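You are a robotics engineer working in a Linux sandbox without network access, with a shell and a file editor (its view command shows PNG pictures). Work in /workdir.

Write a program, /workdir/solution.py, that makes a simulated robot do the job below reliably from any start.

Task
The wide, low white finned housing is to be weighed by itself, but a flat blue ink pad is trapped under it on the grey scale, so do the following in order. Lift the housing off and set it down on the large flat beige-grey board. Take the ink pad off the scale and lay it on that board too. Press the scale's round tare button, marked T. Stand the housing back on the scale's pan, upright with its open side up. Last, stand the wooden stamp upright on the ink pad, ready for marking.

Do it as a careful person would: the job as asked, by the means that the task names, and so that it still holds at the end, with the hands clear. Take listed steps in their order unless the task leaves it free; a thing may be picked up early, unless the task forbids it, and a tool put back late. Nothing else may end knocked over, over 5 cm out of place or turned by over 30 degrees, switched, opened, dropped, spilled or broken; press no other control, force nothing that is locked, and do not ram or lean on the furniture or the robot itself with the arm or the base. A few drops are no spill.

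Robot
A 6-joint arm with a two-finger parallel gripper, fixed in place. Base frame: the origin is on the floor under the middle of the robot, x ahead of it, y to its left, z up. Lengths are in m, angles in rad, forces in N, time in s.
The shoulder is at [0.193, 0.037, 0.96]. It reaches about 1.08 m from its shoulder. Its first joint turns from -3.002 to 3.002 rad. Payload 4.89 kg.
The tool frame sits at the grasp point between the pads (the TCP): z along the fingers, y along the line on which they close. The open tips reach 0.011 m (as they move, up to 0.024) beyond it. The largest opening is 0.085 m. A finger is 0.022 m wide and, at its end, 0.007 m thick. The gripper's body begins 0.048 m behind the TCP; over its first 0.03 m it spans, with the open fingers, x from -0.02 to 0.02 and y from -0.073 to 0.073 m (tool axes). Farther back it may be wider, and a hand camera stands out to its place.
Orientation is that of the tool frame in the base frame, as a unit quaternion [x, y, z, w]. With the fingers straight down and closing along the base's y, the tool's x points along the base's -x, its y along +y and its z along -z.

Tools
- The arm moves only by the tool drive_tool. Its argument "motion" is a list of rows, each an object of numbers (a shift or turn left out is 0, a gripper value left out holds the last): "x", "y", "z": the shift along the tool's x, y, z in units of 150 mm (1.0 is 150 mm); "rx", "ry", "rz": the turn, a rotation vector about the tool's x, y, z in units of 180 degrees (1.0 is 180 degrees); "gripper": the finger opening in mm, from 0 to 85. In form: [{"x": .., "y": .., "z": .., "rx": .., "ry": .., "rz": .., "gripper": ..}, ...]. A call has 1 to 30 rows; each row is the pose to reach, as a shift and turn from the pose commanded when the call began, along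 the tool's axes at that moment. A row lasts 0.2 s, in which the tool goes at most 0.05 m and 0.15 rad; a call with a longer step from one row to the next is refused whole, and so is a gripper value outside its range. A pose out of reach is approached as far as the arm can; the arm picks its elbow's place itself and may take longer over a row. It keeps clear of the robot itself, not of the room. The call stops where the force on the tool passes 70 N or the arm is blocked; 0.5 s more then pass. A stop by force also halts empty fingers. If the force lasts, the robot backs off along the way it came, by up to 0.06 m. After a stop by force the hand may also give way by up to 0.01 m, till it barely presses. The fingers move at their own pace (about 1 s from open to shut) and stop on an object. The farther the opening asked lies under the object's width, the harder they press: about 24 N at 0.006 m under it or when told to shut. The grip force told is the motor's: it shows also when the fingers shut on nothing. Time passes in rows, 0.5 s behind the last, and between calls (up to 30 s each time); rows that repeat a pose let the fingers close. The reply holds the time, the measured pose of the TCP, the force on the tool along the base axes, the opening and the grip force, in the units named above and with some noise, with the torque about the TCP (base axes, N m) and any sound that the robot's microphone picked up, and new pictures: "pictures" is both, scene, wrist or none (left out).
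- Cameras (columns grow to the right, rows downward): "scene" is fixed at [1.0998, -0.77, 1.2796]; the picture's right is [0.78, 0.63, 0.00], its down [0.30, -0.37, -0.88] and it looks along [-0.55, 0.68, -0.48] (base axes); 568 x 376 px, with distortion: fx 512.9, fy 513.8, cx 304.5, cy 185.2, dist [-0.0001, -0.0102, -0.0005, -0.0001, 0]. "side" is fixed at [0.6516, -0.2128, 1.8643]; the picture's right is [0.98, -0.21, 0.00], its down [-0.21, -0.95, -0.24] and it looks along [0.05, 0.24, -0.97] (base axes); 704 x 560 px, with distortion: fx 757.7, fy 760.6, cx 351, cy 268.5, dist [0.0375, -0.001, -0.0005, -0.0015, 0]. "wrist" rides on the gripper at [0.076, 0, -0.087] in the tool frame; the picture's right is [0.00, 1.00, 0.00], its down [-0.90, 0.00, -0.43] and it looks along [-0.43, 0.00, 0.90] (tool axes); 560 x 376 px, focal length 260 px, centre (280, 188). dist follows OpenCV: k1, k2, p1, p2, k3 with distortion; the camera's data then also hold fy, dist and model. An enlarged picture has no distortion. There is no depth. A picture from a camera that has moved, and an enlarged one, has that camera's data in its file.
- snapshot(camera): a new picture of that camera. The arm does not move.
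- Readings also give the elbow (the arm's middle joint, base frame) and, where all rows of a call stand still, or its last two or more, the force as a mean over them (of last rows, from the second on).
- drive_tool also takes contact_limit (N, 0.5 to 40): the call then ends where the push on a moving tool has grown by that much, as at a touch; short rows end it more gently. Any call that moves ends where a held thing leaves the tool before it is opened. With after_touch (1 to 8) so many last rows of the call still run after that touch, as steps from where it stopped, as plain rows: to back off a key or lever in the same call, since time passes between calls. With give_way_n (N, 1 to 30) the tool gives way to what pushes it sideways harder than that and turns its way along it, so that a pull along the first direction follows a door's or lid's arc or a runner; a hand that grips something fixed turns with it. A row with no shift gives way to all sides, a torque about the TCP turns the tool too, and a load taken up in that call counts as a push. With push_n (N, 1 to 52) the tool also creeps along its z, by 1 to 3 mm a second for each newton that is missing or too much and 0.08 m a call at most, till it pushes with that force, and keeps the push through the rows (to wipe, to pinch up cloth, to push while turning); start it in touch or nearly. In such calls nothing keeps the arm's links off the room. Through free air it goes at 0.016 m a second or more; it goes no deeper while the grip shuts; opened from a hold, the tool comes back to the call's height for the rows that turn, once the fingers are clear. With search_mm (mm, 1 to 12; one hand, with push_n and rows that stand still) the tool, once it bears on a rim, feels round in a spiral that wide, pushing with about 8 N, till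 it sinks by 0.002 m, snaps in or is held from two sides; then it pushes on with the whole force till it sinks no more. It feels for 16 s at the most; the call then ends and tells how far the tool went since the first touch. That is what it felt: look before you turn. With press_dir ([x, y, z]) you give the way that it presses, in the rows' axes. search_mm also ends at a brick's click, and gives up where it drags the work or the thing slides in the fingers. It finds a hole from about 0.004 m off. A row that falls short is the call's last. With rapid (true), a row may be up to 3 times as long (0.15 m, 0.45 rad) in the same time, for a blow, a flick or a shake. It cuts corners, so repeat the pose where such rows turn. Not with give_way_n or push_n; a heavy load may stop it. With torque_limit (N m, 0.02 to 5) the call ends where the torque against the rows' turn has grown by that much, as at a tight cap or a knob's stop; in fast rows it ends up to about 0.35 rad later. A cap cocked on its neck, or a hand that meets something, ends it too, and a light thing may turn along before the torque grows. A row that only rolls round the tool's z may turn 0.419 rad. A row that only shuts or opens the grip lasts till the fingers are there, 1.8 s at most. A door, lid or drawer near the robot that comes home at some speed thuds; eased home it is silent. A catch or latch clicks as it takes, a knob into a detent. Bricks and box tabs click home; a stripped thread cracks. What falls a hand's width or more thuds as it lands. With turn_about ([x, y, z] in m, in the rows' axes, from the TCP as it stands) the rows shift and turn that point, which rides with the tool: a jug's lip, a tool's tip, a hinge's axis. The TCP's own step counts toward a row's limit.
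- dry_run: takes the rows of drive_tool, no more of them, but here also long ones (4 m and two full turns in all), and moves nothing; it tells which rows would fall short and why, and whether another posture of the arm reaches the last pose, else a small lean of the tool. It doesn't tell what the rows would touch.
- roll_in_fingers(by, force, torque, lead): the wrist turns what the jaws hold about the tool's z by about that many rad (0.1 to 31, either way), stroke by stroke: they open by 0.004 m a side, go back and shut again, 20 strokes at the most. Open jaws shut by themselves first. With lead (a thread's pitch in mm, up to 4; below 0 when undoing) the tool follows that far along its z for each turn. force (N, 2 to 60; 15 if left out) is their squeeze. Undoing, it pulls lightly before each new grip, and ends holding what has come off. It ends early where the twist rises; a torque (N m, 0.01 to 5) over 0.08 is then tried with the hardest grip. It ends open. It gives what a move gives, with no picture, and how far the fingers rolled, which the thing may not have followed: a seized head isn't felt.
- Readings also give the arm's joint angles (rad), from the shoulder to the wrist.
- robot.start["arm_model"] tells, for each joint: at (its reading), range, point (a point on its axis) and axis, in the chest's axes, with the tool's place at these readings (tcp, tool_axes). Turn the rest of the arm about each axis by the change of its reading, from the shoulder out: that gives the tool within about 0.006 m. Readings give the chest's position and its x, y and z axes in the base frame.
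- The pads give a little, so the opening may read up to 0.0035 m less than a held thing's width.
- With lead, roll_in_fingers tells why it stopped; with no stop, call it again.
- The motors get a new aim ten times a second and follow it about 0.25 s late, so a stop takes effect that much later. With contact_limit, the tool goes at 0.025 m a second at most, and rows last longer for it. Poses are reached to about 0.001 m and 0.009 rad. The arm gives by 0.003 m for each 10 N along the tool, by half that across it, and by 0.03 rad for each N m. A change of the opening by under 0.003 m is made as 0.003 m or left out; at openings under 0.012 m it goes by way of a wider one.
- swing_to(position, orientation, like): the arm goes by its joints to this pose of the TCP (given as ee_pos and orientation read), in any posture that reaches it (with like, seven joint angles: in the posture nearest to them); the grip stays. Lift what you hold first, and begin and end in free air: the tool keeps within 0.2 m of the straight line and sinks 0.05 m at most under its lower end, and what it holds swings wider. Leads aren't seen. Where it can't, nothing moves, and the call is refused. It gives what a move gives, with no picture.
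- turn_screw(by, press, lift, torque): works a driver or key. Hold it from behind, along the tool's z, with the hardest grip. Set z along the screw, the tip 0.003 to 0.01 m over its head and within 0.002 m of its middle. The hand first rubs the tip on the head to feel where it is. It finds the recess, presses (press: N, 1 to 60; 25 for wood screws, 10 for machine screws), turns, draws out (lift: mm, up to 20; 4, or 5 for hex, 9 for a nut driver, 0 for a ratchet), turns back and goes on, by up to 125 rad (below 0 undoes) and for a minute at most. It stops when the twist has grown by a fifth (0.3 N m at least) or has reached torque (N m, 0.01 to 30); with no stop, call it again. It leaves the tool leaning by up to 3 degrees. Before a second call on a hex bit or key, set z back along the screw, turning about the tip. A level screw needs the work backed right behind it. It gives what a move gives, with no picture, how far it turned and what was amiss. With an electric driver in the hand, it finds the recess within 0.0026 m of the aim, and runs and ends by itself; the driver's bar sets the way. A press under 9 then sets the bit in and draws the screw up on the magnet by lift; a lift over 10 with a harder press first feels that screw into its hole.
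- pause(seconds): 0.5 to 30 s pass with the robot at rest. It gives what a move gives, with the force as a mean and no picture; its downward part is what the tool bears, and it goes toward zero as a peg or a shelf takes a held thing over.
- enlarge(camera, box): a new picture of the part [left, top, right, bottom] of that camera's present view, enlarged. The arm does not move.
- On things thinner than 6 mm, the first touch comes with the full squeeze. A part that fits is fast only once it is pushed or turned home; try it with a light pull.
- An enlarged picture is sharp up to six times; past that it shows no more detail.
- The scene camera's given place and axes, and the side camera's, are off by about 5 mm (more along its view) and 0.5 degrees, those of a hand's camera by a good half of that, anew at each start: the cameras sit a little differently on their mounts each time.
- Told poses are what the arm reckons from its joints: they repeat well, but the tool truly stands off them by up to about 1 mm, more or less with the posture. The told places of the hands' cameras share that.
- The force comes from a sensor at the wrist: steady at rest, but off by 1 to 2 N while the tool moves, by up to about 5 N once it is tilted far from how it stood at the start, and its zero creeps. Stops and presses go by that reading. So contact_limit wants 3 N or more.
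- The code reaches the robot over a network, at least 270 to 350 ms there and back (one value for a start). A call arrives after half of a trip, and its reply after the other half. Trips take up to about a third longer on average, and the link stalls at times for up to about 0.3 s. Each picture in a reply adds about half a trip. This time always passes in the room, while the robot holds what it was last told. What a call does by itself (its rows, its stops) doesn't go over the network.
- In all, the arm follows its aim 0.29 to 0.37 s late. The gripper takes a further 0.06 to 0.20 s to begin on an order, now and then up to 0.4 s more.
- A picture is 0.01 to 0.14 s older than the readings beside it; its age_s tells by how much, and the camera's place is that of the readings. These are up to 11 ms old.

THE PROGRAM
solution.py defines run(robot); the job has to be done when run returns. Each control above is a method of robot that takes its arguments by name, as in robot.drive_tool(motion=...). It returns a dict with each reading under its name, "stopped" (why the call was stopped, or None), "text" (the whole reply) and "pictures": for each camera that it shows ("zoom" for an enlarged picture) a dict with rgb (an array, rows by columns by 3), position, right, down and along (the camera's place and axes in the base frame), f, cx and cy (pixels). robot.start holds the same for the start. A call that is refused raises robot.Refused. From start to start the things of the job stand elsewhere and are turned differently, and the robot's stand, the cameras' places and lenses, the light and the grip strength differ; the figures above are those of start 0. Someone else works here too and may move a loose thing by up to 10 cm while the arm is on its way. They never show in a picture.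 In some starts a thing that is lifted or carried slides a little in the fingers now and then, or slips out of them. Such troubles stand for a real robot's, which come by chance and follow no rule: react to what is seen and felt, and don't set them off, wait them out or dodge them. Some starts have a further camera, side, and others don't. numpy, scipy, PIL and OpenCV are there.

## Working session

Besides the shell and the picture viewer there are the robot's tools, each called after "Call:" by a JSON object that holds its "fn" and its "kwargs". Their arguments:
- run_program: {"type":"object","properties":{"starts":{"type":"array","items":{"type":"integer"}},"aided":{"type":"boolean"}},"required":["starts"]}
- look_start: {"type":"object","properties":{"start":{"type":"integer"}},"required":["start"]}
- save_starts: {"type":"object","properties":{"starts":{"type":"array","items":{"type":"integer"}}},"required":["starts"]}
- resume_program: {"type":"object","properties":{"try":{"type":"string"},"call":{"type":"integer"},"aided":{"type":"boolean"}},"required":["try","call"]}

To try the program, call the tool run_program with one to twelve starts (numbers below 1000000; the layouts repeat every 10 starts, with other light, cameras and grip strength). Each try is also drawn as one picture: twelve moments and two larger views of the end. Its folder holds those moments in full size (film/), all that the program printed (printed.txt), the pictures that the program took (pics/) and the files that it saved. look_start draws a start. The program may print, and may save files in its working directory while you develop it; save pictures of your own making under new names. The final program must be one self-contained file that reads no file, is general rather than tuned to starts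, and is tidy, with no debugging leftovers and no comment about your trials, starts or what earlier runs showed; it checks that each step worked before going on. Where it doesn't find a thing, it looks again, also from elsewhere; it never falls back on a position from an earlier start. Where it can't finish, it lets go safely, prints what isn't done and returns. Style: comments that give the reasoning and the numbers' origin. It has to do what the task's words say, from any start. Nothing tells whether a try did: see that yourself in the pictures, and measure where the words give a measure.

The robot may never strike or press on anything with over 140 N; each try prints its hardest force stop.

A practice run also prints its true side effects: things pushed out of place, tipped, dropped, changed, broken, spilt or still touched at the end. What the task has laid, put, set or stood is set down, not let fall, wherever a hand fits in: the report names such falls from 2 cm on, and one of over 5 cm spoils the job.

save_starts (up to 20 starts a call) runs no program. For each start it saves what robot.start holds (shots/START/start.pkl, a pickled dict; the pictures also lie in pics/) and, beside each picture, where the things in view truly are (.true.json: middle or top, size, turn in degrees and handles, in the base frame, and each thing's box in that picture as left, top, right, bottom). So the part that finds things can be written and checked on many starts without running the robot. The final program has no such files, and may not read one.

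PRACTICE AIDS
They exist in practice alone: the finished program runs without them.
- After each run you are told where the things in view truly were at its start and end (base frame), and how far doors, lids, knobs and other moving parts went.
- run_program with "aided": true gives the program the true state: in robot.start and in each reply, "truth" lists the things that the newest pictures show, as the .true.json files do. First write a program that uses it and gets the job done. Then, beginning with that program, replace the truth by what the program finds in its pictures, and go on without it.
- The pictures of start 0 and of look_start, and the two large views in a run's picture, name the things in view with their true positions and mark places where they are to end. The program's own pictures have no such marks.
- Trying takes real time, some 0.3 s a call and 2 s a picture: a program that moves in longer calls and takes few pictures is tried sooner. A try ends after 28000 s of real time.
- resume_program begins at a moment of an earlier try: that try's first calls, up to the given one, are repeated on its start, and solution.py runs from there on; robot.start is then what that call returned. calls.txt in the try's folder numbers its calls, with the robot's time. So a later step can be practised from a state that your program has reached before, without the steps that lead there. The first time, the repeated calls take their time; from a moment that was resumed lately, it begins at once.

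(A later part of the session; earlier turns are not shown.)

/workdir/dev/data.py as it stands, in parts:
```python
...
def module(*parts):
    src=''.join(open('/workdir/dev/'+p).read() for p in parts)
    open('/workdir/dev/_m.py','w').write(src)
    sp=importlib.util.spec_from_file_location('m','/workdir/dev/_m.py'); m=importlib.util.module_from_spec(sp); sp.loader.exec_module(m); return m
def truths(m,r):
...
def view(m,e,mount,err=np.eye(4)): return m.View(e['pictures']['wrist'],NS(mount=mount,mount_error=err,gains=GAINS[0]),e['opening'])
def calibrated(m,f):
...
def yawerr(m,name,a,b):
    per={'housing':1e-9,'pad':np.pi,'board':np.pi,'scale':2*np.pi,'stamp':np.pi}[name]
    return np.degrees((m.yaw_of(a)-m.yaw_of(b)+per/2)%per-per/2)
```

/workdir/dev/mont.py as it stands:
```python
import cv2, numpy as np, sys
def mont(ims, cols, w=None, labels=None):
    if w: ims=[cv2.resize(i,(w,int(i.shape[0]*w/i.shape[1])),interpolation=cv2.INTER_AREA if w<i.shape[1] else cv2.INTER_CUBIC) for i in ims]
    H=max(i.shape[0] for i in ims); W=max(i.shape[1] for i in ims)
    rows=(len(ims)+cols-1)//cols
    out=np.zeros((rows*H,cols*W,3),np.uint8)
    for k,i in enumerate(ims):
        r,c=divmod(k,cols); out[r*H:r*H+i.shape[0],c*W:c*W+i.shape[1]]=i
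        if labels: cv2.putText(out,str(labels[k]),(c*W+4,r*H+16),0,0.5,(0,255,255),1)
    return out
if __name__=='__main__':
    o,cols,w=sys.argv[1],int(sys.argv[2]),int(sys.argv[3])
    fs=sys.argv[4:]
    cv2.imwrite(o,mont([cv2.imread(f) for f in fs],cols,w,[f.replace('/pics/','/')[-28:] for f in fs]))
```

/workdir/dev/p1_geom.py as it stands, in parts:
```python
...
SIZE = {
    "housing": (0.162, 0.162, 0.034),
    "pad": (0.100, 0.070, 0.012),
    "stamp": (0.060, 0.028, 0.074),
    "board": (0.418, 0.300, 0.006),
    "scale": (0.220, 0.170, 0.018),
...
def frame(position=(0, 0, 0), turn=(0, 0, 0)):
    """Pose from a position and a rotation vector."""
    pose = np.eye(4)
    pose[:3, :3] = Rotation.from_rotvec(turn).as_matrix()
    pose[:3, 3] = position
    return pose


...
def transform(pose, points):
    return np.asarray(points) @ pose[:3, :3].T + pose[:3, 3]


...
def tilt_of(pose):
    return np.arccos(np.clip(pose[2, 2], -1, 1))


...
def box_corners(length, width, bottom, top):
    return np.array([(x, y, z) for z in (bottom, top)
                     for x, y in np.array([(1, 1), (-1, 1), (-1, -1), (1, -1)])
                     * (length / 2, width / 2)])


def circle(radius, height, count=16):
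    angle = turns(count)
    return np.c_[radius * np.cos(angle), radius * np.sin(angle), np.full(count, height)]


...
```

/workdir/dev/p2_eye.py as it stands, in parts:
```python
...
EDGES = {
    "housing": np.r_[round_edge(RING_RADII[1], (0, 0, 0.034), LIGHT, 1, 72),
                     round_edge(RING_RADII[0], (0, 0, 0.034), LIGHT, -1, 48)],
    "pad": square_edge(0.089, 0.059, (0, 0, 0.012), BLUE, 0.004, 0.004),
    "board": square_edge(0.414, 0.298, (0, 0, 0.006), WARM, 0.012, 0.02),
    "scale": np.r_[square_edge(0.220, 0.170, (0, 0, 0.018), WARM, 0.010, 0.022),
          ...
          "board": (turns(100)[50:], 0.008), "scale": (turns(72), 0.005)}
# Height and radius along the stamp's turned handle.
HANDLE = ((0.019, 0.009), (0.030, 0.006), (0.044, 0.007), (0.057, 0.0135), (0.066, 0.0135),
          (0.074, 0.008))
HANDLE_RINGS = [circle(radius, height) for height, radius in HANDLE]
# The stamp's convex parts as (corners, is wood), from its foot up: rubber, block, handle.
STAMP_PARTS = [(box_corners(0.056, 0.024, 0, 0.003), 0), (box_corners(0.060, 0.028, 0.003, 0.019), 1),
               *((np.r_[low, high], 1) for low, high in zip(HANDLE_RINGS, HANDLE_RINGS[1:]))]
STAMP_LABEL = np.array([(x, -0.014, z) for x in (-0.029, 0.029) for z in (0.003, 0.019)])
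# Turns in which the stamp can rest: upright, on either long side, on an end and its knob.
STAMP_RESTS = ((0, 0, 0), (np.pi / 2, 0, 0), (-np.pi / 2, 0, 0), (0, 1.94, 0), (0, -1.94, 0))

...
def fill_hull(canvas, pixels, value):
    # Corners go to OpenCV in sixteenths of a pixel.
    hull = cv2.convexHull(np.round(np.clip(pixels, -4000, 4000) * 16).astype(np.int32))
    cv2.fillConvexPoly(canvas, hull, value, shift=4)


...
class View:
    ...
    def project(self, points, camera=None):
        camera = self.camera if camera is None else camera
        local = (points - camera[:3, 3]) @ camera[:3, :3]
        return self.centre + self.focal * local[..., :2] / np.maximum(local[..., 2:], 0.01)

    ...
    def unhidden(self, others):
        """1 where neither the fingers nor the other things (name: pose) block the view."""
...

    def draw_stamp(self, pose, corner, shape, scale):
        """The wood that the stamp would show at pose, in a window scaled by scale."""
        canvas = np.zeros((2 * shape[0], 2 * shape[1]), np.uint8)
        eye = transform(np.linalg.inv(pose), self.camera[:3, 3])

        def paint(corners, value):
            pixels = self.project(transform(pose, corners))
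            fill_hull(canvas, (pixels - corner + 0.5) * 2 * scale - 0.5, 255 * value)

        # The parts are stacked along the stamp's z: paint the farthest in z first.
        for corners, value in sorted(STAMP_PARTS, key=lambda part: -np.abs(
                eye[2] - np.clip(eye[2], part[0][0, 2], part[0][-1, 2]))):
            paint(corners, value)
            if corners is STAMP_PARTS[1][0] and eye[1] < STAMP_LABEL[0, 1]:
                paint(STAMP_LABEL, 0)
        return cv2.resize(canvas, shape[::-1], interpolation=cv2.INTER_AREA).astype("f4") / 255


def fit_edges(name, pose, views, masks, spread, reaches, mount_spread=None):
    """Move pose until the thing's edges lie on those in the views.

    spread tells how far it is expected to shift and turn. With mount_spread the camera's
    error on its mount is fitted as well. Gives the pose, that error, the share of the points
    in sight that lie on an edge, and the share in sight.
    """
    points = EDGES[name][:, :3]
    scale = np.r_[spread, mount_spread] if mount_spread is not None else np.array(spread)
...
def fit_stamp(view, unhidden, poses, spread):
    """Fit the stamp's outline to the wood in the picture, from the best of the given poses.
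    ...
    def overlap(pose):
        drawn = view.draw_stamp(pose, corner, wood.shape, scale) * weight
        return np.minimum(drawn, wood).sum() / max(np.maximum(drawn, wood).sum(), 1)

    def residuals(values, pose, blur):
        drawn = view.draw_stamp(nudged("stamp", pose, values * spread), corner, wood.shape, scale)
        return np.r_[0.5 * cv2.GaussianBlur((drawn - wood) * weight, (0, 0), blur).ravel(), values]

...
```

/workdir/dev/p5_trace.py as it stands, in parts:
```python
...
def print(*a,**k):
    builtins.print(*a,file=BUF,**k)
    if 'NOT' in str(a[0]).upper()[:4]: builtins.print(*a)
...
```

View /workdir/dev/out/a.png

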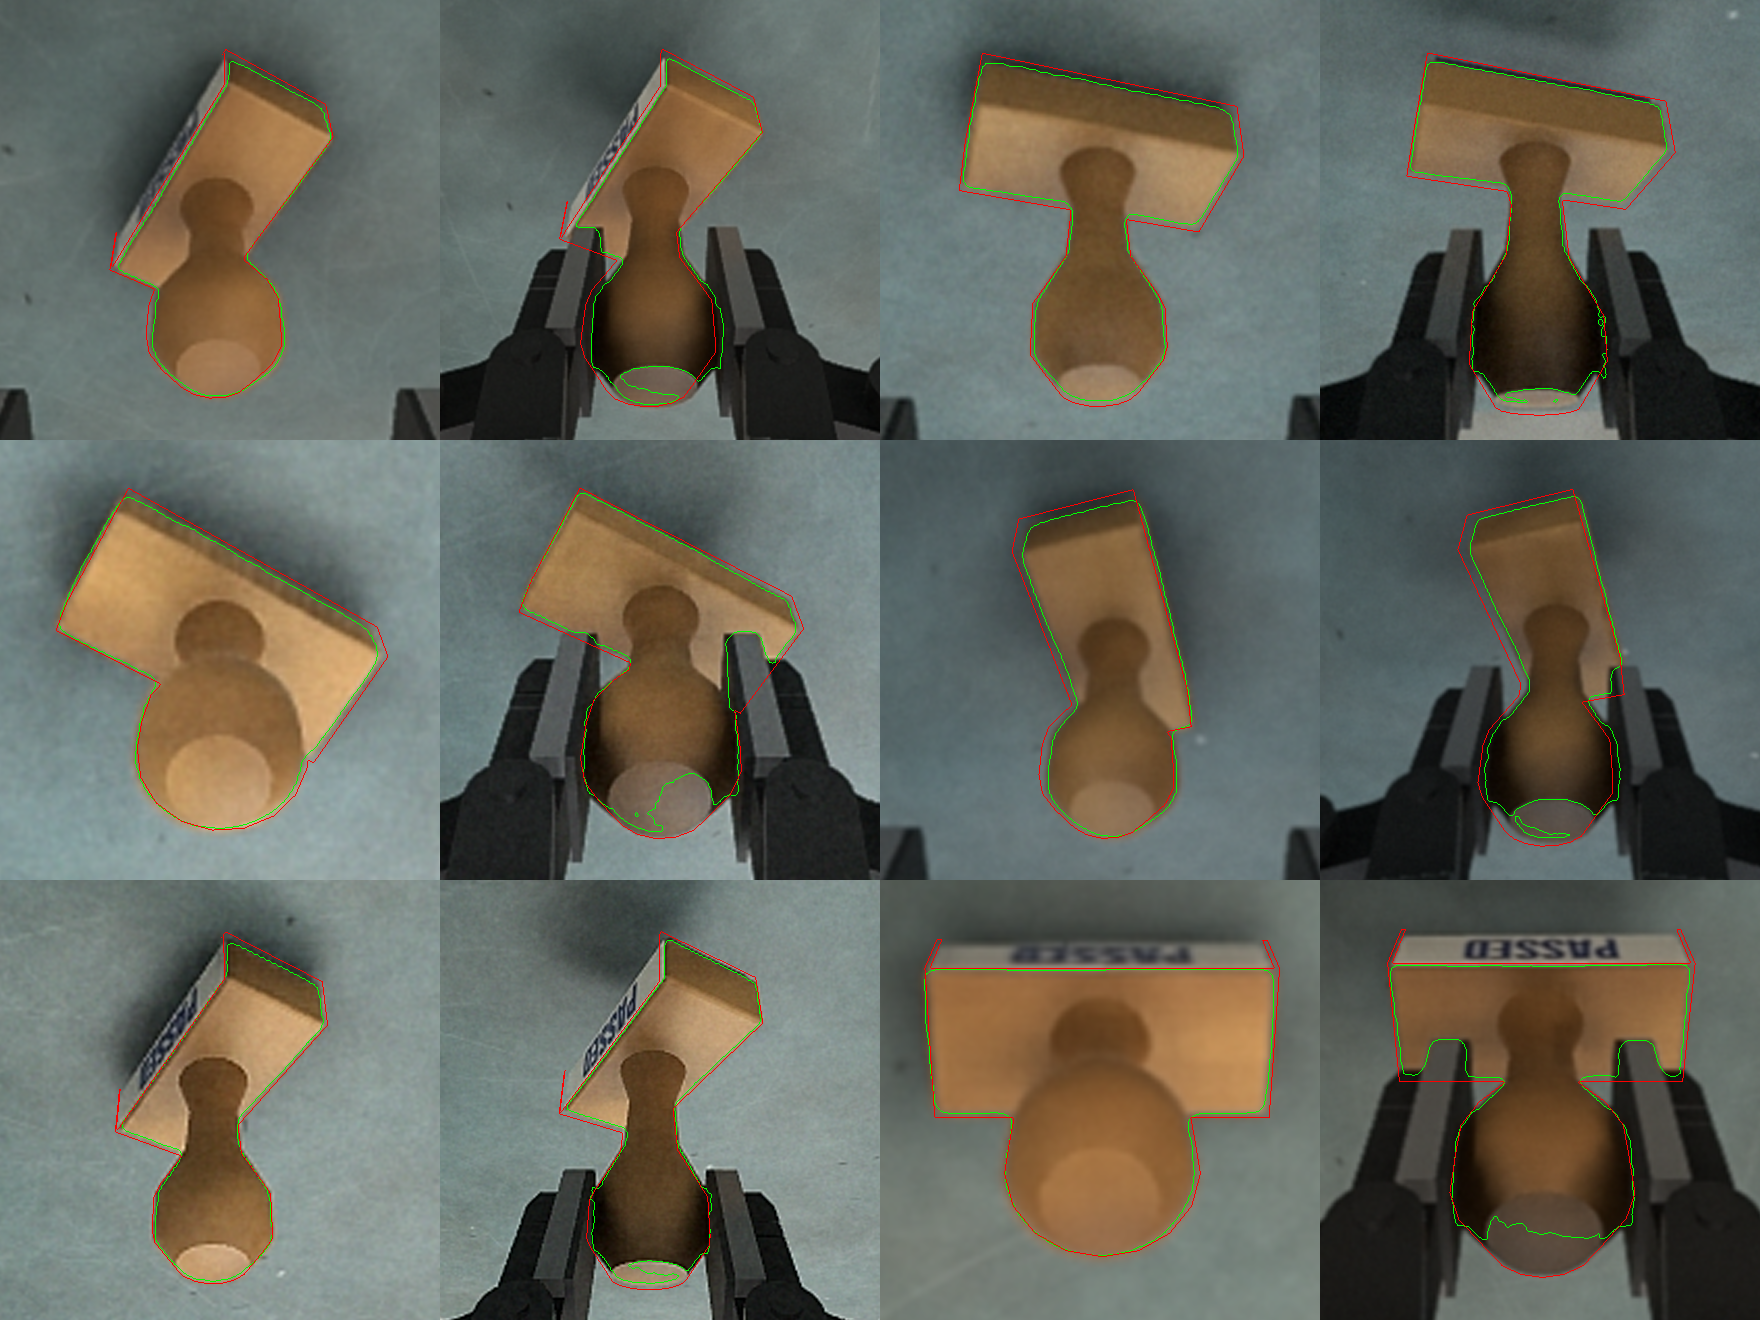

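```bash
cd /workdir && python3 - <<'E'
s=open('dev/p2_eye.py').read()
old=s[s.index('# Height and radius along the stamp'):s.index('# Turns in which the stamp')]
s=s.replace(old,'''# Height and radius along the stamp's turned handle.
HANDLE = ((0.019, 0.0087), (0.030, 0.0058), (0.044, 0.0068), (0.057, 0.0132), (0.066, 0.0132),
          (0.074, 0.0078))
HANDLE_RINGS = [circle(radius, height) for height, radius in HANDLE]
# The stamp's convex parts as (corners, is wood), from its foot up: rubber, block, handle.
BLOCK = box_corners(0.0585, 0.0268, 0.004, 0.0187)
STAMP_PARTS = [(box_corners(0.056, 0.024, 0, 0.004), 0), (BLOCK, 1),
               *((np.r_[low, high], 1) for low, high in zip(HANDLE_RINGS, HANDLE_RINGS[1:]))]
LABEL = BLOCK[BLOCK[:, 1] < 0]       # white paper covers one long side of the block
''')
old=s[s.index('    def draw_stamp'):s.index('def fit_edges')]
s=s.replace(old,'''    def draw_stamp(self, pose, corner, scale, seen):
        """The wood that the stamp would show at pose, in a window from corner, scaled by scale.

        Its flat top is glossy and may look grey, so that is drawn as it is seen.
        """
        canvas = np.zeros((2 * seen.shape[0], 2 * seen.shape[1], 2), np.uint8)
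        eye = transform(np.linalg.inv(pose), self.camera[:3, 3])

        def paint(corners, wood, top=0):
            pixels = self.project(transform(pose, corners))
            fill_hull(canvas, (pixels - corner + 0.5) * 2 * scale - 0.5, (255 * wood, 255 * top))

        # The parts are stacked along the stamp's z: paint the farthest in z first.
        for corners, wood in sorted(STAMP_PARTS, key=lambda part: -np.abs(
                eye[2] - np.clip(eye[2], part[0][0, 2], part[0][-1, 2]))):
            paint(corners, wood)
            if corners is BLOCK and eye[1] < LABEL[0, 1]:
                paint(LABEL, 0)
        if eye[2] > SIZE["stamp"][2]:
            paint(HANDLE_RINGS[-1], 0, 1)
        canvas = cv2.resize(canvas, seen.shape[::-1], interpolation=cv2.INTER_AREA) / np.float32(255)
        return canvas[..., 0] + canvas[..., 1] * seen


''')
s=s.replace('view.draw_stamp(pose, corner, wood.shape, scale)','view.draw_stamp(pose, corner, scale, wood)').replace('values * spread), corner, wood.shape, scale)','values * spread), corner, scale, wood)')
open('dev/p2_eye.py','w').write(s)
E
cat > dev/t_held.py <<'E'
from data import *
import time
m=module('p1_geom.py','p2_eye.py')
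np.set_printoptions(precision=1,suppress=True,linewidth=200)
names=sys.argv[1:]
for f in sorted(glob.glob('runs/00[45]_*/log.pkl')):
    L,M,err,table=calibrated(m,f); inh=None
    for i,e in enumerate(L):
        name=e.get('held')
        if name not in names: inh=None; continue
        v=view(m,e,M,err); T=truths(m,e)
        if name not in T: print('no truth'); continue
        if inh is None:
            # as gripped: where it stood, raised with the tool
            p=L[i-1]['state'][name][0].copy(); q=T[name][0]; p[2,3]+=0.022 if '005' in f else 0.012
            inh=np.linalg.inv(v.tool)@p
        guess=v.tool@inh; mk=v.unhidden({}); t=time.time()
        if name=='stamp':
            q,ov,vis=m.fit_stamp(v,mk,[m.frame((0,0,-d))@guess for d in (0,0.01,0.02)],np.array((0.005,0.005,0.01,0.15,0.15,0.3)))
        else:
            q,_,ov,vis=m.fit_edges(name,guess,[v],[mk],(0.01,0.01,0.01,0.15,0.15,0.15 if name=='pad' else 1e-4),(16,8,4,2,2))
        mid=(0,0,m.SIZE[name][2]/2)
        tc=T[name][0][:3,3]+mid
        print(f[5:17],i,name,'guess',1000*(m.transform(guess,mid)-tc),'fit',1000*(m.transform(q,mid)-tc),'tilt %.1f (%d) yaw %.1f ov %.2f vis %.2f t %.1f'%(np.degrees(m.tilt_of(q)),T[name][1],yawerr(m,name,q,T[name][0]),ov,vis,time.time()-t))
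        if ov>0.8: inh=np.linalg.inv(v.tool)@q
E
python3 dev/t_held.py stamp
```

```text
004_start0/l 28 stamp guess [ 250. -445.  -15.] fit [ 250. -445.  -15.] tilt 0.0 (46) yaw -81.0 ov 0.00 vis 0.00 t 0.1
004_start4/l 32 stamp guess [ 402. -393.  -18.] fit [ 402. -393.  -18.] tilt 0.0 (0) yaw 70.0 ov 0.00 vis 0.00 t 0.1
005_start0/l 43 stamp guess [-0.  0.  0.] fit [ 0.5  0.8 -0. ] tilt 1.1 (0) yaw -0.2 ov 0.97 vis 0.90 t 0.3
005_start0/l 44 stamp guess [ 0.4  1.  -0.9] fit [ 0.2  1.2 -0.6] tilt 1.6 (0) yaw -0.4 ov 0.97 vis 0.90 t 0.3
005_start0/l 45 stamp guess [0.5 0.4 0.5] fit [0.5 0.5 0.3] tilt 1.0 (0) yaw -0.5 ov 0.98 vis 0.90 t 0.4
005_start0/l 46 stamp guess [ 1.1  1.1 -0. ] fit [1.  1.5 0.4] tilt 0.2 (1) yaw -0.3 ov 0.97 vis 0.90 t 0.4
005_start1/l 37 stamp guess [0. 0. 1.] fit [ 1.9 -0.2 -1.7] tilt 1.2 (0) yaw -0.3 ov 0.96 vis 0.92 t 0.3
005_start1/l 38 stamp guess [ 1.6  0.8 -1.3] fit [ 2.6  0.8 -1.8] tilt 2.5 (0) yaw -0.7 ov 0.96 vis 0.92 t 0.3
005_start1/l 39 stamp guess [2.8 0.5 1.7] fit [ 2.7  0.4 -2.1] tilt 1.5 (1) yaw -0.4 ov 0.96 vis 0.92 t 0.2
005_start1/l 40 stamp guess [ 3.3 -0.5 -1.9] fit [ 3.1 -0.4 -1.7] tilt 1.3 (1) yaw -0.6 ov 0.96 vis 0.92 t 0.4
005_start14/ 37 stamp guess [ 0.  1. -1.] fit [ 0.7  0.3 -1.3] tilt 0.4 (1) yaw 0.1 ov 0.96 vis 0.94 t 0.3
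005_start14/ 38 stamp guess [ 0.7  0.3 -1. ] fit [ 0.8  0.2 -1. ] tilt 0.5 (1) yaw 0.3 ov 0.97 vis 0.94 t 0.4
005_start14/ 39 stamp guess [ 0.8 -0.6 -1.3] fit [ 0.8 -0.6 -1.3] tilt 0.3 (1) yaw -0.0 ov 0.97 vis 0.94 t 0.3
005_start14/ 40 stamp guess [ 0.4 -0.2 -1.4] fit [ 0.2  0.5 -1.1] tilt 0.5 (1) yaw -0.1 ov 0.97 vis 0.94 t 0.3
005_start2/l 42 stamp guess [ 0. -0.  1.] fit [-0.  -0.3 -0.3] tilt 0.4 (0) yaw -1.6 ov 0.97 vis 0.85 t 0.4
005_start2/l 43 stamp guess [-0.5 -0.9 -1.3] fit [-0.4 -1.1 -1.1] tilt 0.0 (0) yaw -1.2 ov 0.97 vis 0.85 t 0.4
005_start2/l 44 stamp guess [-0.  -0.7  0.2] fit [-0.2 -0.8  0.1] tilt 0.4 (1) yaw -1.0 ov 0.97 vis 0.85 t 0.3
005_start2/l 45 stamp guess [ 0.2 -0.7 -0.2] fit [-0.6 -1.4  1.7] tilt 1.0 (0) yaw -1.3 ov 0.97 vis 0.85 t 0.4
005_start3/l 37 stamp guess [ 0. -0.  0.] fit [-0.3 -1.3  1.1] tilt 0.8 (0) yaw -0.4 ov 0.97 vis 0.88 t 0.3
005_start3/l 38 stamp guess [-0.2 -1.1  0.6] fit [-0.6 -1.1  1.3] tilt 1.2 (0) yaw -0.6 ov 0.96 vis 0.88 t 0.4
005_start3/l 39 stamp guess [-0.1 -1.2  1.7] fit [-0.7 -1.8  2.4] tilt 1.5 (0) yaw -0.2 ov 0.96 vis 0.85 t 0.4
005_start3/l 40 stamp guess [-0.1 -2.1  1.9] fit [-0.5 -2.3  2.7] tilt 2.4 (0) yaw -0.6 ov 0.96 vis 0.85 t 0.3
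005_start5/l 37 stamp guess [ 0. -0.  0.] fit [-0.8  0.1  0.4] tilt 1.9 (0) yaw -0.1 ov 0.96 vis 0.85 t 0.5
005_start5/l 38 stamp guess [-0.5  0.4  0.4] fit [-1.3  0.9  1.8] tilt 2.9 (1) yaw -1.1 ov 0.96 vis 0.85 t 0.4
005_start5/l 39 stamp guess [-1.7  0.5  1.6] fit [-1.8  0.5  1.8] tilt 3.0 (0) yaw -1.4 ov 0.97 vis 0.85 t 0.4
005_start5/l 40 stamp guess [-1.4  1.6  1.9] fit [-1.4  1.7  2.2] tilt 3.3 (0) yaw -1.5 ov 0.97 vis 0.85 t 0.4
005_start6/l 40 stamp guess [-0.  0.  1.] fit [ 0.9  1.4 -1.2] tilt 0.3 (0) yaw -0.3 ov 0.97 vis 0.90 t 0.3
005_start6/l 41 stamp guess [ 0.6  1.1 -1. ] fit [ 0.6  1.1 -1. ] tilt 0.4 (0) yaw -0.2 ov 0.97 vis 0.90 t 0.3
005_start6/l 42 stamp guess [-38.6   8.4  27.2] fit [-24.1  -7.9  25.9] tilt 26.8 (0) yaw 2.9 ov 0.78 vis 0.35 t 0.6
005_start6/l 46 stamp guess [ 0.  0. -7.] fit [-0.3 -0.1  1.4] tilt 2.5 (1) yaw -1.2 ov 0.97 vis 0.85 t 0.5
005_start6/l 47 stamp guess [ 0.2 -0.2  1.6] fit [ 0.  -0.5  2.2] tilt 2.4 (1) yaw -1.8 ov 0.97 vis 0.85 t 0.4
005_start6/l 48 stamp guess [ 1.5 -0.7  1.6] fit [ 1.3 -0.8  1.9] tilt 2.1 (1) yaw -1.6 ov 0.97 vis 0.85 t 0.4
005_start6/l 49 stamp guess [ 1.5 -0.4  2.3] fit [ 1.5 -0.4  2.2] tilt 2.5 (0) yaw -0.9 ov 0.97 vis 0.85 t 0.3
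005_start7/l 37 stamp guess [0. 0. 0.] fit [-0.3  0.1  0.7] tilt 0.8 (0) yaw 0.4 ov 0.96 vis 0.79 t 0.9
005_start7/l 38 stamp guess [ 1.7 -0.3 22.1] fit [-1.1 -0.5  0.6] tilt 0.9 (1) yaw -0.0 ov 0.98 vis 0.90 t 0.9
005_start7/l 39 stamp guess [-0.4 -1.   0.9] fit [-0.9 -1.1  2. ] tilt 0.6 (2) yaw 0.3 ov 0.98 vis 0.90 t 0.9
005_start7/l 40 stamp guess [-1.2 -0.6  2.1] fit [-1.4 -0.9  2.7] tilt 0.5 (2) yaw 0.4 ov 0.98 vis 0.90 t 0.8
005_start8/l 37 stamp guess [0. 0. 2.] fit [-0.7  0.6  1.7] tilt 0.4 (0) yaw -0.3 ov 0.97 vis 0.85 t 0.4
005_start8/l 38 stamp guess [-0.7  0.   1.5] fit [-0.7  0.   1.5] tilt 0.0 (0) yaw 0.4 ov 0.97 vis 0.85 t 0.4
005_start8/l 39 stamp guess [-0.2  0.7  1. ] fit [-0.2  0.7  1. ] tilt 0.4 (0) yaw 0.6 ov 0.97 vis 0.85 t 0.4
005_start8/l 40 stamp guess [-0.1  0.5  0.9] fit [-0.6  0.6  1.3] tilt 0.0 (0) yaw 0.6 ov 0.97 vis 0.85 t 0.4
005_start9/l 37 stamp guess [0. 0. 0.] fit [-1.3  0.3 -0.5] tilt 3.0 (0) yaw 0.4 ov 0.96 vis 0.83 t 0.4
005_start9/l 38 stamp guess [-0.6 -0.8 -0.8] fit [-0.8 -0.9 -0.7] tilt 3.3 (0) yaw 0.5 ov 0.96 vis 0.83 t 0.3
005_start9/l 39 stamp guess [-0.6 -1.6 -0.6] fit [-1.  -2.6  0.9] tilt 4.1 (0) yaw -0.6 ov 0.96 vis 0.83 t 0.3
005_start9/l 40 stamp guess [ 0.2 -3.5  0.9] fit [ 0.2 -4.1  1.8] tilt 4.8 (0) yaw -0.4 ov 0.96 vis 0.83 t 0.3
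```

```bash
cd /workdir && python3 dev/t_held.py housing pad | awk 'NR%2==0' | cut -c1-150
```

```text
004_start0/l 15 pad guess [  15. -325.   13.] fit [  15. -325.   13.] tilt 0.0 (0) yaw 24.0 ov 0.00 vis 0.00 t 0.0
004_start4/l 8 housing guess [-156. -355.   20.] fit [-156. -355.   20.] tilt 0.0 (3) yaw 0.0 ov 0.00 vis 0.00 t 0.0
004_start4/l 22 housing guess [ 75. 171.  12.] fit [ 75. 171.  12.] tilt 0.0 (0) yaw 0.0 ov 0.00 vis 0.00 t 0.0
005_start0/l 8 housing guess [ 0. -2.  8.] fit [ 0.3 -0.4  1.1] tilt 5.8 (3) yaw 0.0 ov 0.87 vis 0.26 t 0.1
005_start0/l 10 housing guess [ 0.1 -1.3  2.1] fit [ 0.1 -1.4  2.1] tilt 6.1 (3) yaw 0.0 ov 0.81 vis 0.26 t 0.1
005_start0/l 19 pad guess [-0.  0. -1.] fit [ 0.3 -0.6 -0.2] tilt 0.4 (0) yaw 0.2 ov 1.00 vis 0.85 t 0.0
005_start0/l 24 pad guess [1. 0. 0.] fit [ 0.2 -0.   0.2] tilt 0.3 (0) yaw 0.0 ov 1.00 vis 0.85 t 0.0
005_start0/l 26 pad guess [ 0.3 -0.1  0.1] fit [ 0.3 -0.1  0.2] tilt 0.7 (0) yaw -0.2 ov 1.00 vis 0.85 t 0.0
005_start0/l 34 housing guess [-1.  2. -3.] fit [1.4 1.2 1.6] tilt 5.4 (2) yaw 0.0 ov 0.83 vis 0.25 t 0.1
005_start0/l 36 housing guess [1.8 1.7 3. ] fit [2.7 0.9 9.8] tilt 10.8 (3) yaw -0.0 ov 0.93 vis 0.24 t 0.0
005_start1/l 8 housing guess [ 0. -2.  9.] fit [-1.2 -1.8  7.4] tilt 9.4 (3) yaw 0.0 ov 0.93 vis 0.24 t 0.1
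005_start1/l 10 housing guess [-1.7 -2.6 11. ] fit [-1.7 -2.5 12. ] tilt 12.9 (3) yaw -0.0 ov 0.93 vis 0.24 t 0.0
005_start1/l 18 pad guess [ 0.  0. -1.] fit [-0.2 -0.4 -0.8] tilt 0.4 (0) yaw 0.5 ov 0.99 vis 0.99 t 0.0
005_start1/l 20 pad guess [-0.7 -0.6 -0.2] fit [-0.7 -0.6 -0.2] tilt 0.5 (0) yaw -0.2 ov 0.97 vis 0.99 t 0.0
005_start1/l 28 housing guess [ 0.  2. -3.] fit [ 1.   0.1 -0.9] tilt 3.0 (3) yaw -0.0 ov 0.71 vis 0.26 t 0.1
005_start1/l 30 housing guess [-0.4  2.4 -3.5] fit [ 1.4 -1.6 -0.2] tilt 1.8 (3) yaw -0.0 ov 0.67 vis 0.25 t 0.1
005_start14/ 8 housing guess [-0.  3.  9.] fit [-0.2  1.4  6. ] tilt 7.8 (3) yaw -0.0 ov 0.89 vis 0.23 t 0.1
005_start14/ 10 housing guess [-0.9  1.2  5.4] fit [-1.1  1.2  5.4] tilt 9.2 (3) yaw -0.0 ov 0.80 vis 0.25 t 0.1
005_start14/ 18 pad guess [1. 0. 1.] fit [ 0.8 -0.7  0.8] tilt 0.1 (0) yaw -0.3 ov 1.00 vis 0.92 t 0.0
005_start14/ 20 pad guess [ 0.4 -0.9  0.5] fit [ 0.4 -1.   0.6] tilt 0.0 (0) yaw 0.4 ov 1.00 vis 0.92 t 0.0
005_start14/ 28 housing guess [ 1.  3. -5.] fit [ 1.1  0.5 -0.6] tilt 3.4 (3) yaw 0.0 ov 0.81 vis 0.26 t 0.1
005_start14/ 30 housing guess [ 1.   0.7 -0.6] fit [ 1.   0.6 -0.6] tilt 3.4 (3) yaw -0.0 ov 0.91 vis 0.27 t 0.0
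005_start2/l 8 housing guess [0. 3. 8.] fit [0.1 0.9 4.1] tilt 7.2 (3) yaw 0.0 ov 0.93 vis 0.25 t 0.1
005_start2/l 10 housing guess [ 0.  -0.1  4.8] fit [ 0.  -0.1  5.1] tilt 8.5 (3) yaw -0.0 ov 0.87 vis 0.25 t 0.1
005_start2/l 18 pad guess [0. 0. 1.] fit [0.4 0.6 0.9] tilt 0.4 (0) yaw -0.4 ov 1.00 vis 0.82 t 0.0
005_start2/l 20 pad guess [0.1 0.3 0.2] fit [0.1 0.3 0.2] tilt 0.2 (0) yaw -0.4 ov 0.98 vis 0.82 t 0.0
005_start2/l 28 housing guess [ 0. -2. -4.] fit [ 0.1 -0.7 -0.7] tilt 3.7 (3) yaw 0.0 ov 0.79 vis 0.28 t 0.1
005_start2/l 33 housing guess [-1. -2. -5.] fit [-0.8 -0.9 -0.7] tilt 3.2 (3) yaw 0.0 ov 0.72 vis 0.27 t 0.1
005_start2/l 35 housing guess [-0.4 -1.7 -4.8] fit [-0.1 -0.6 -0.5] tilt 3.2 (3) yaw 0.0 ov 0.75 vis 0.27 t 0.1
005_start3/l 8 housing guess [ 0. -3.  8.] fit [-0.3 -0.   1.1] tilt 3.0 (3) yaw -0.0 ov 0.71 vis 0.26 t 0.1
005_start3/l 10 housing guess [-0.2 -4.   9.2] fit [ 0.4 -0.9  4.7] tilt 6.3 (3) yaw -0.0 ov 0.90 vis 0.24 t 0.1
005_start3/l 18 pad guess [-0.  0. -0.] fit [ 0.2 -1.   0.6] tilt 0.5 (0) yaw -0.1 ov 1.00 vis 0.91 t 0.0
005_start3/l 20 pad guess [ 0.  -0.5  0.6] fit [ 0.1 -0.5  0.6] tilt 0.6 (0) yaw 0.3 ov 1.00 vis 0.91 t 0.0
005_start3/l 28 housing guess [-1.  2. -4.] fit [-0.2 -1.5  1.2] tilt 3.1 (3) yaw 0.0 ov 0.72 vis 0.27 t 0.1
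005_start3/l 30 housing guess [-0.1  1.9 -4.4] fit [ 0.5 -1.6  0.8] tilt 3.1 (3) yaw 0.0 ov 0.72 vis 0.27 t 0.1
005_start5/l 8 housing guess [0. 2. 8.] fit [-1.4  0.6  1.8] tilt 5.5 (3) yaw -0.0 ov 0.93 vis 0.25 t 0.1
005_start5/l 10 housing guess [-0.7  1.3  1.5] fit [-0.8  1.4  1.7] tilt 6.1 (3) yaw -0.0 ov 0.87 vis 0.25 t 0.0
005_start5/l 18 pad guess [0. 0. 1.] fit [0.3 0.5 0. ] tilt 0.1 (0) yaw -0.5 ov 1.00 vis 1.00 t 0.0
005_start5/l 20 pad guess [0.  1.  2.6] fit [-0.   1.1 -0.7] tilt 0.9 (1) yaw -0.1 ov 1.00 vis 1.00 t 0.0
005_start5/l 28 housing guess [ 1.  3. -4.] fit [ 1.5  0.2 -1.7] tilt 3.1 (3) yaw -0.0 ov 0.91 vis 0.27 t 0.0
005_start5/l 30 housing guess [ 1.3 -0.6 -1.2] fit [ 1.6 -1.6 -0.4] tilt 2.1 (3) yaw 0.0 ov 0.84 vis 0.26 t 0.0
005_start6/l 8 housing guess [1. 3. 8.] fit [-0.5  0.8  6.3] tilt 8.4 (3) yaw -0.0 ov 0.90 vis 0.24 t 0.1
005_start6/l 10 housing guess [-1.   1.5  9.2] fit [-1.1  1.5 11. ] tilt 12.8 (3) yaw 0.0 ov 0.93 vis 0.24 t 0.0
005_start6/l 21 pad guess [0. 0. 1.] fit [-0.3  2.   0.2] tilt 0.3 (0) yaw 0.2 ov 1.00 vis 0.92 t 0.0
005_start6/l 23 pad guess [ 0.5  2.2 -0.3] fit [ 0.5  2.2 -0.2] tilt 1.0 (0) yaw -0.2 ov 1.00 vis 0.92 t 0.0
005_start6/l 31 housing guess [ 1.  3. -4.] fit [ 0.8  1.3 -0.1] tilt 2.4 (2) yaw -0.0 ov 0.80 vis 0.29 t 0.1
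005_start6/l 33 housing guess [1.2 0.3 0.4] fit [ 2.  -2.2  2.6] tilt 2.3 (2) yaw -0.0 ov 0.74 vis 0.29 t 0.1
005_start7/l 8 housing guess [1. 3. 7.] fit [ 0.4  0.  -0.9] tilt 2.2 (2) yaw 0.0 ov 0.85 vis 0.28 t 0.1
005_start7/l 10 housing guess [-0.   0.2 -1.3] fit [ 0.3  0.2 -1. ] tilt 2.7 (3) yaw 0.0 ov 0.85 vis 0.28 t 0.0
005_start7/l 18 pad guess [1. 0. 1.] fit [1.  0.5 0. ] tilt 0.4 (0) yaw 0.2 ov 1.00 vis 0.96 t 0.0
005_start7/l 20 pad guess [0.5 0.4 0. ] fit [ 0.6  0.4 -0. ] tilt 0.5 (0) yaw 0.2 ov 1.00 vis 0.96 t 0.0
005_start7/l 28 housing guess [ 0.  1. -3.] fit [ 0.4 -0.9 -0.2] tilt 2.9 (3) yaw 0.0 ov 0.75 vis 0.27 t 0.1
005_start7/l 30 housing guess [ 1.  -0.2  2.8] fit [ 0.6 -0.4 -0.4] tilt 3.3 (3) yaw 0.0 ov 0.77 vis 0.29 t 0.1
005_start8/l 8 housing guess [0. 2. 9.] fit [0.4 0.1 4.2] tilt 6.9 (3) yaw 0.0 ov 0.93 vis 0.24 t 0.1
005_start8/l 10 housing guess [0.3 0.7 4.8] fit [0.3 0.7 4.7] tilt 8.2 (3) yaw -0.0 ov 0.90 vis 0.24 t 0.0
005_start8/l 18 pad guess [1. 1. 0.] fit [ 1.4  1.1 -0.2] tilt 0.4 (0) yaw 0.1 ov 0.98 vis 0.85 t 0.0
005_start8/l 20 pad guess [1.3 1.6 0.6] fit [1.3 1.6 0.7] tilt 0.8 (0) yaw -0.1 ov 1.00 vis 0.85 t 0.0
005_start8/l 28 housing guess [ 2. -3. -4.] fit [0.7 0.6 0.6] tilt 2.7 (3) yaw -0.0 ov 0.77 vis 0.26 t 0.1
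005_start8/l 30 housing guess [1.4 0.8 0.3] fit [1.3 0.9 0.4] tilt 3.3 (3) yaw 0.0 ov 0.77 vis 0.26 t 0.0
005_start9/l 8 housing guess [0. 3. 7.] fit [-0.6 -0.9  1. ] tilt 6.9 (3) yaw 0.0 ov 0.90 vis 0.26 t 0.1
005_start9/l 10 housing guess [-1.  -0.4  2.2] fit [-1.1 -0.3  2.5] tilt 8.3 (3) yaw 0.0 ov 0.87 vis 0.26 t 0.1
005_start9/l 18 pad guess [0. 0. 1.] fit [ 1.3 -0.1 -1.6] tilt 0.4 (0) yaw 0.2 ov 1.00 vis 0.97 t 0.0
005_start9/l 20 pad guess [ 1.3  0.1 -2. ] fit [ 1.3  0.  -2. ] tilt 0.2 (0) yaw 0.7 ov 1.00 vis 0.97 t 0.0
005_start9/l 28 housing guess [ 0.  3. -4.] fit [ 0.2  0.3 -3.5] tilt 1.8 (2) yaw -0.0 ov 0.83 vis 0.25 t 0.0
005_start9/l 30 housing guess [ 0.7 -0.3 -4.9] fit [ 0.7 -0.4 -5. ] tilt 0.9 (3) yaw 0.0 ov 0.88 vis 0.27 t 0.0
```

```bash
cd /workdir && cat > dev/t_dbg.py <<'E'
from data import *
m=module('p1_geom.py','p2_eye.py')
ims=[]
for s,i in ((1,8),(1,28),(0,34),(0,19)):
    L,M,err,table=calibrated(m,f'runs/005_start{s}/log.pkl'); e=L[i]; v=view(m,e,M,err); name=e['held']; pose=e['state'][name][0]
    mk=v.unhidden({}); im=e['pictures']['wrist']['rgb'][...,::-1].copy(); im[mk<0.5]=im[mk<0.5]*0.7+(0,0,50); im=cv2.resize(im,None,fx=1.5,fy=1.5,interpolation=cv2.INTER_CUBIC)
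    for p in v.project(m.transform(pose,m.EDGES[name][:,:3])): cv2.circle(im,tuple(np.round((p+.5)*1.5-.5).astype(int)),2,(0,255,0),-1)
    ims.append(im)
cv2.imwrite('dev/out/a.png',mont(ims,2))
E
python3 dev/t_dbg.py
```

```text
(no output)
```

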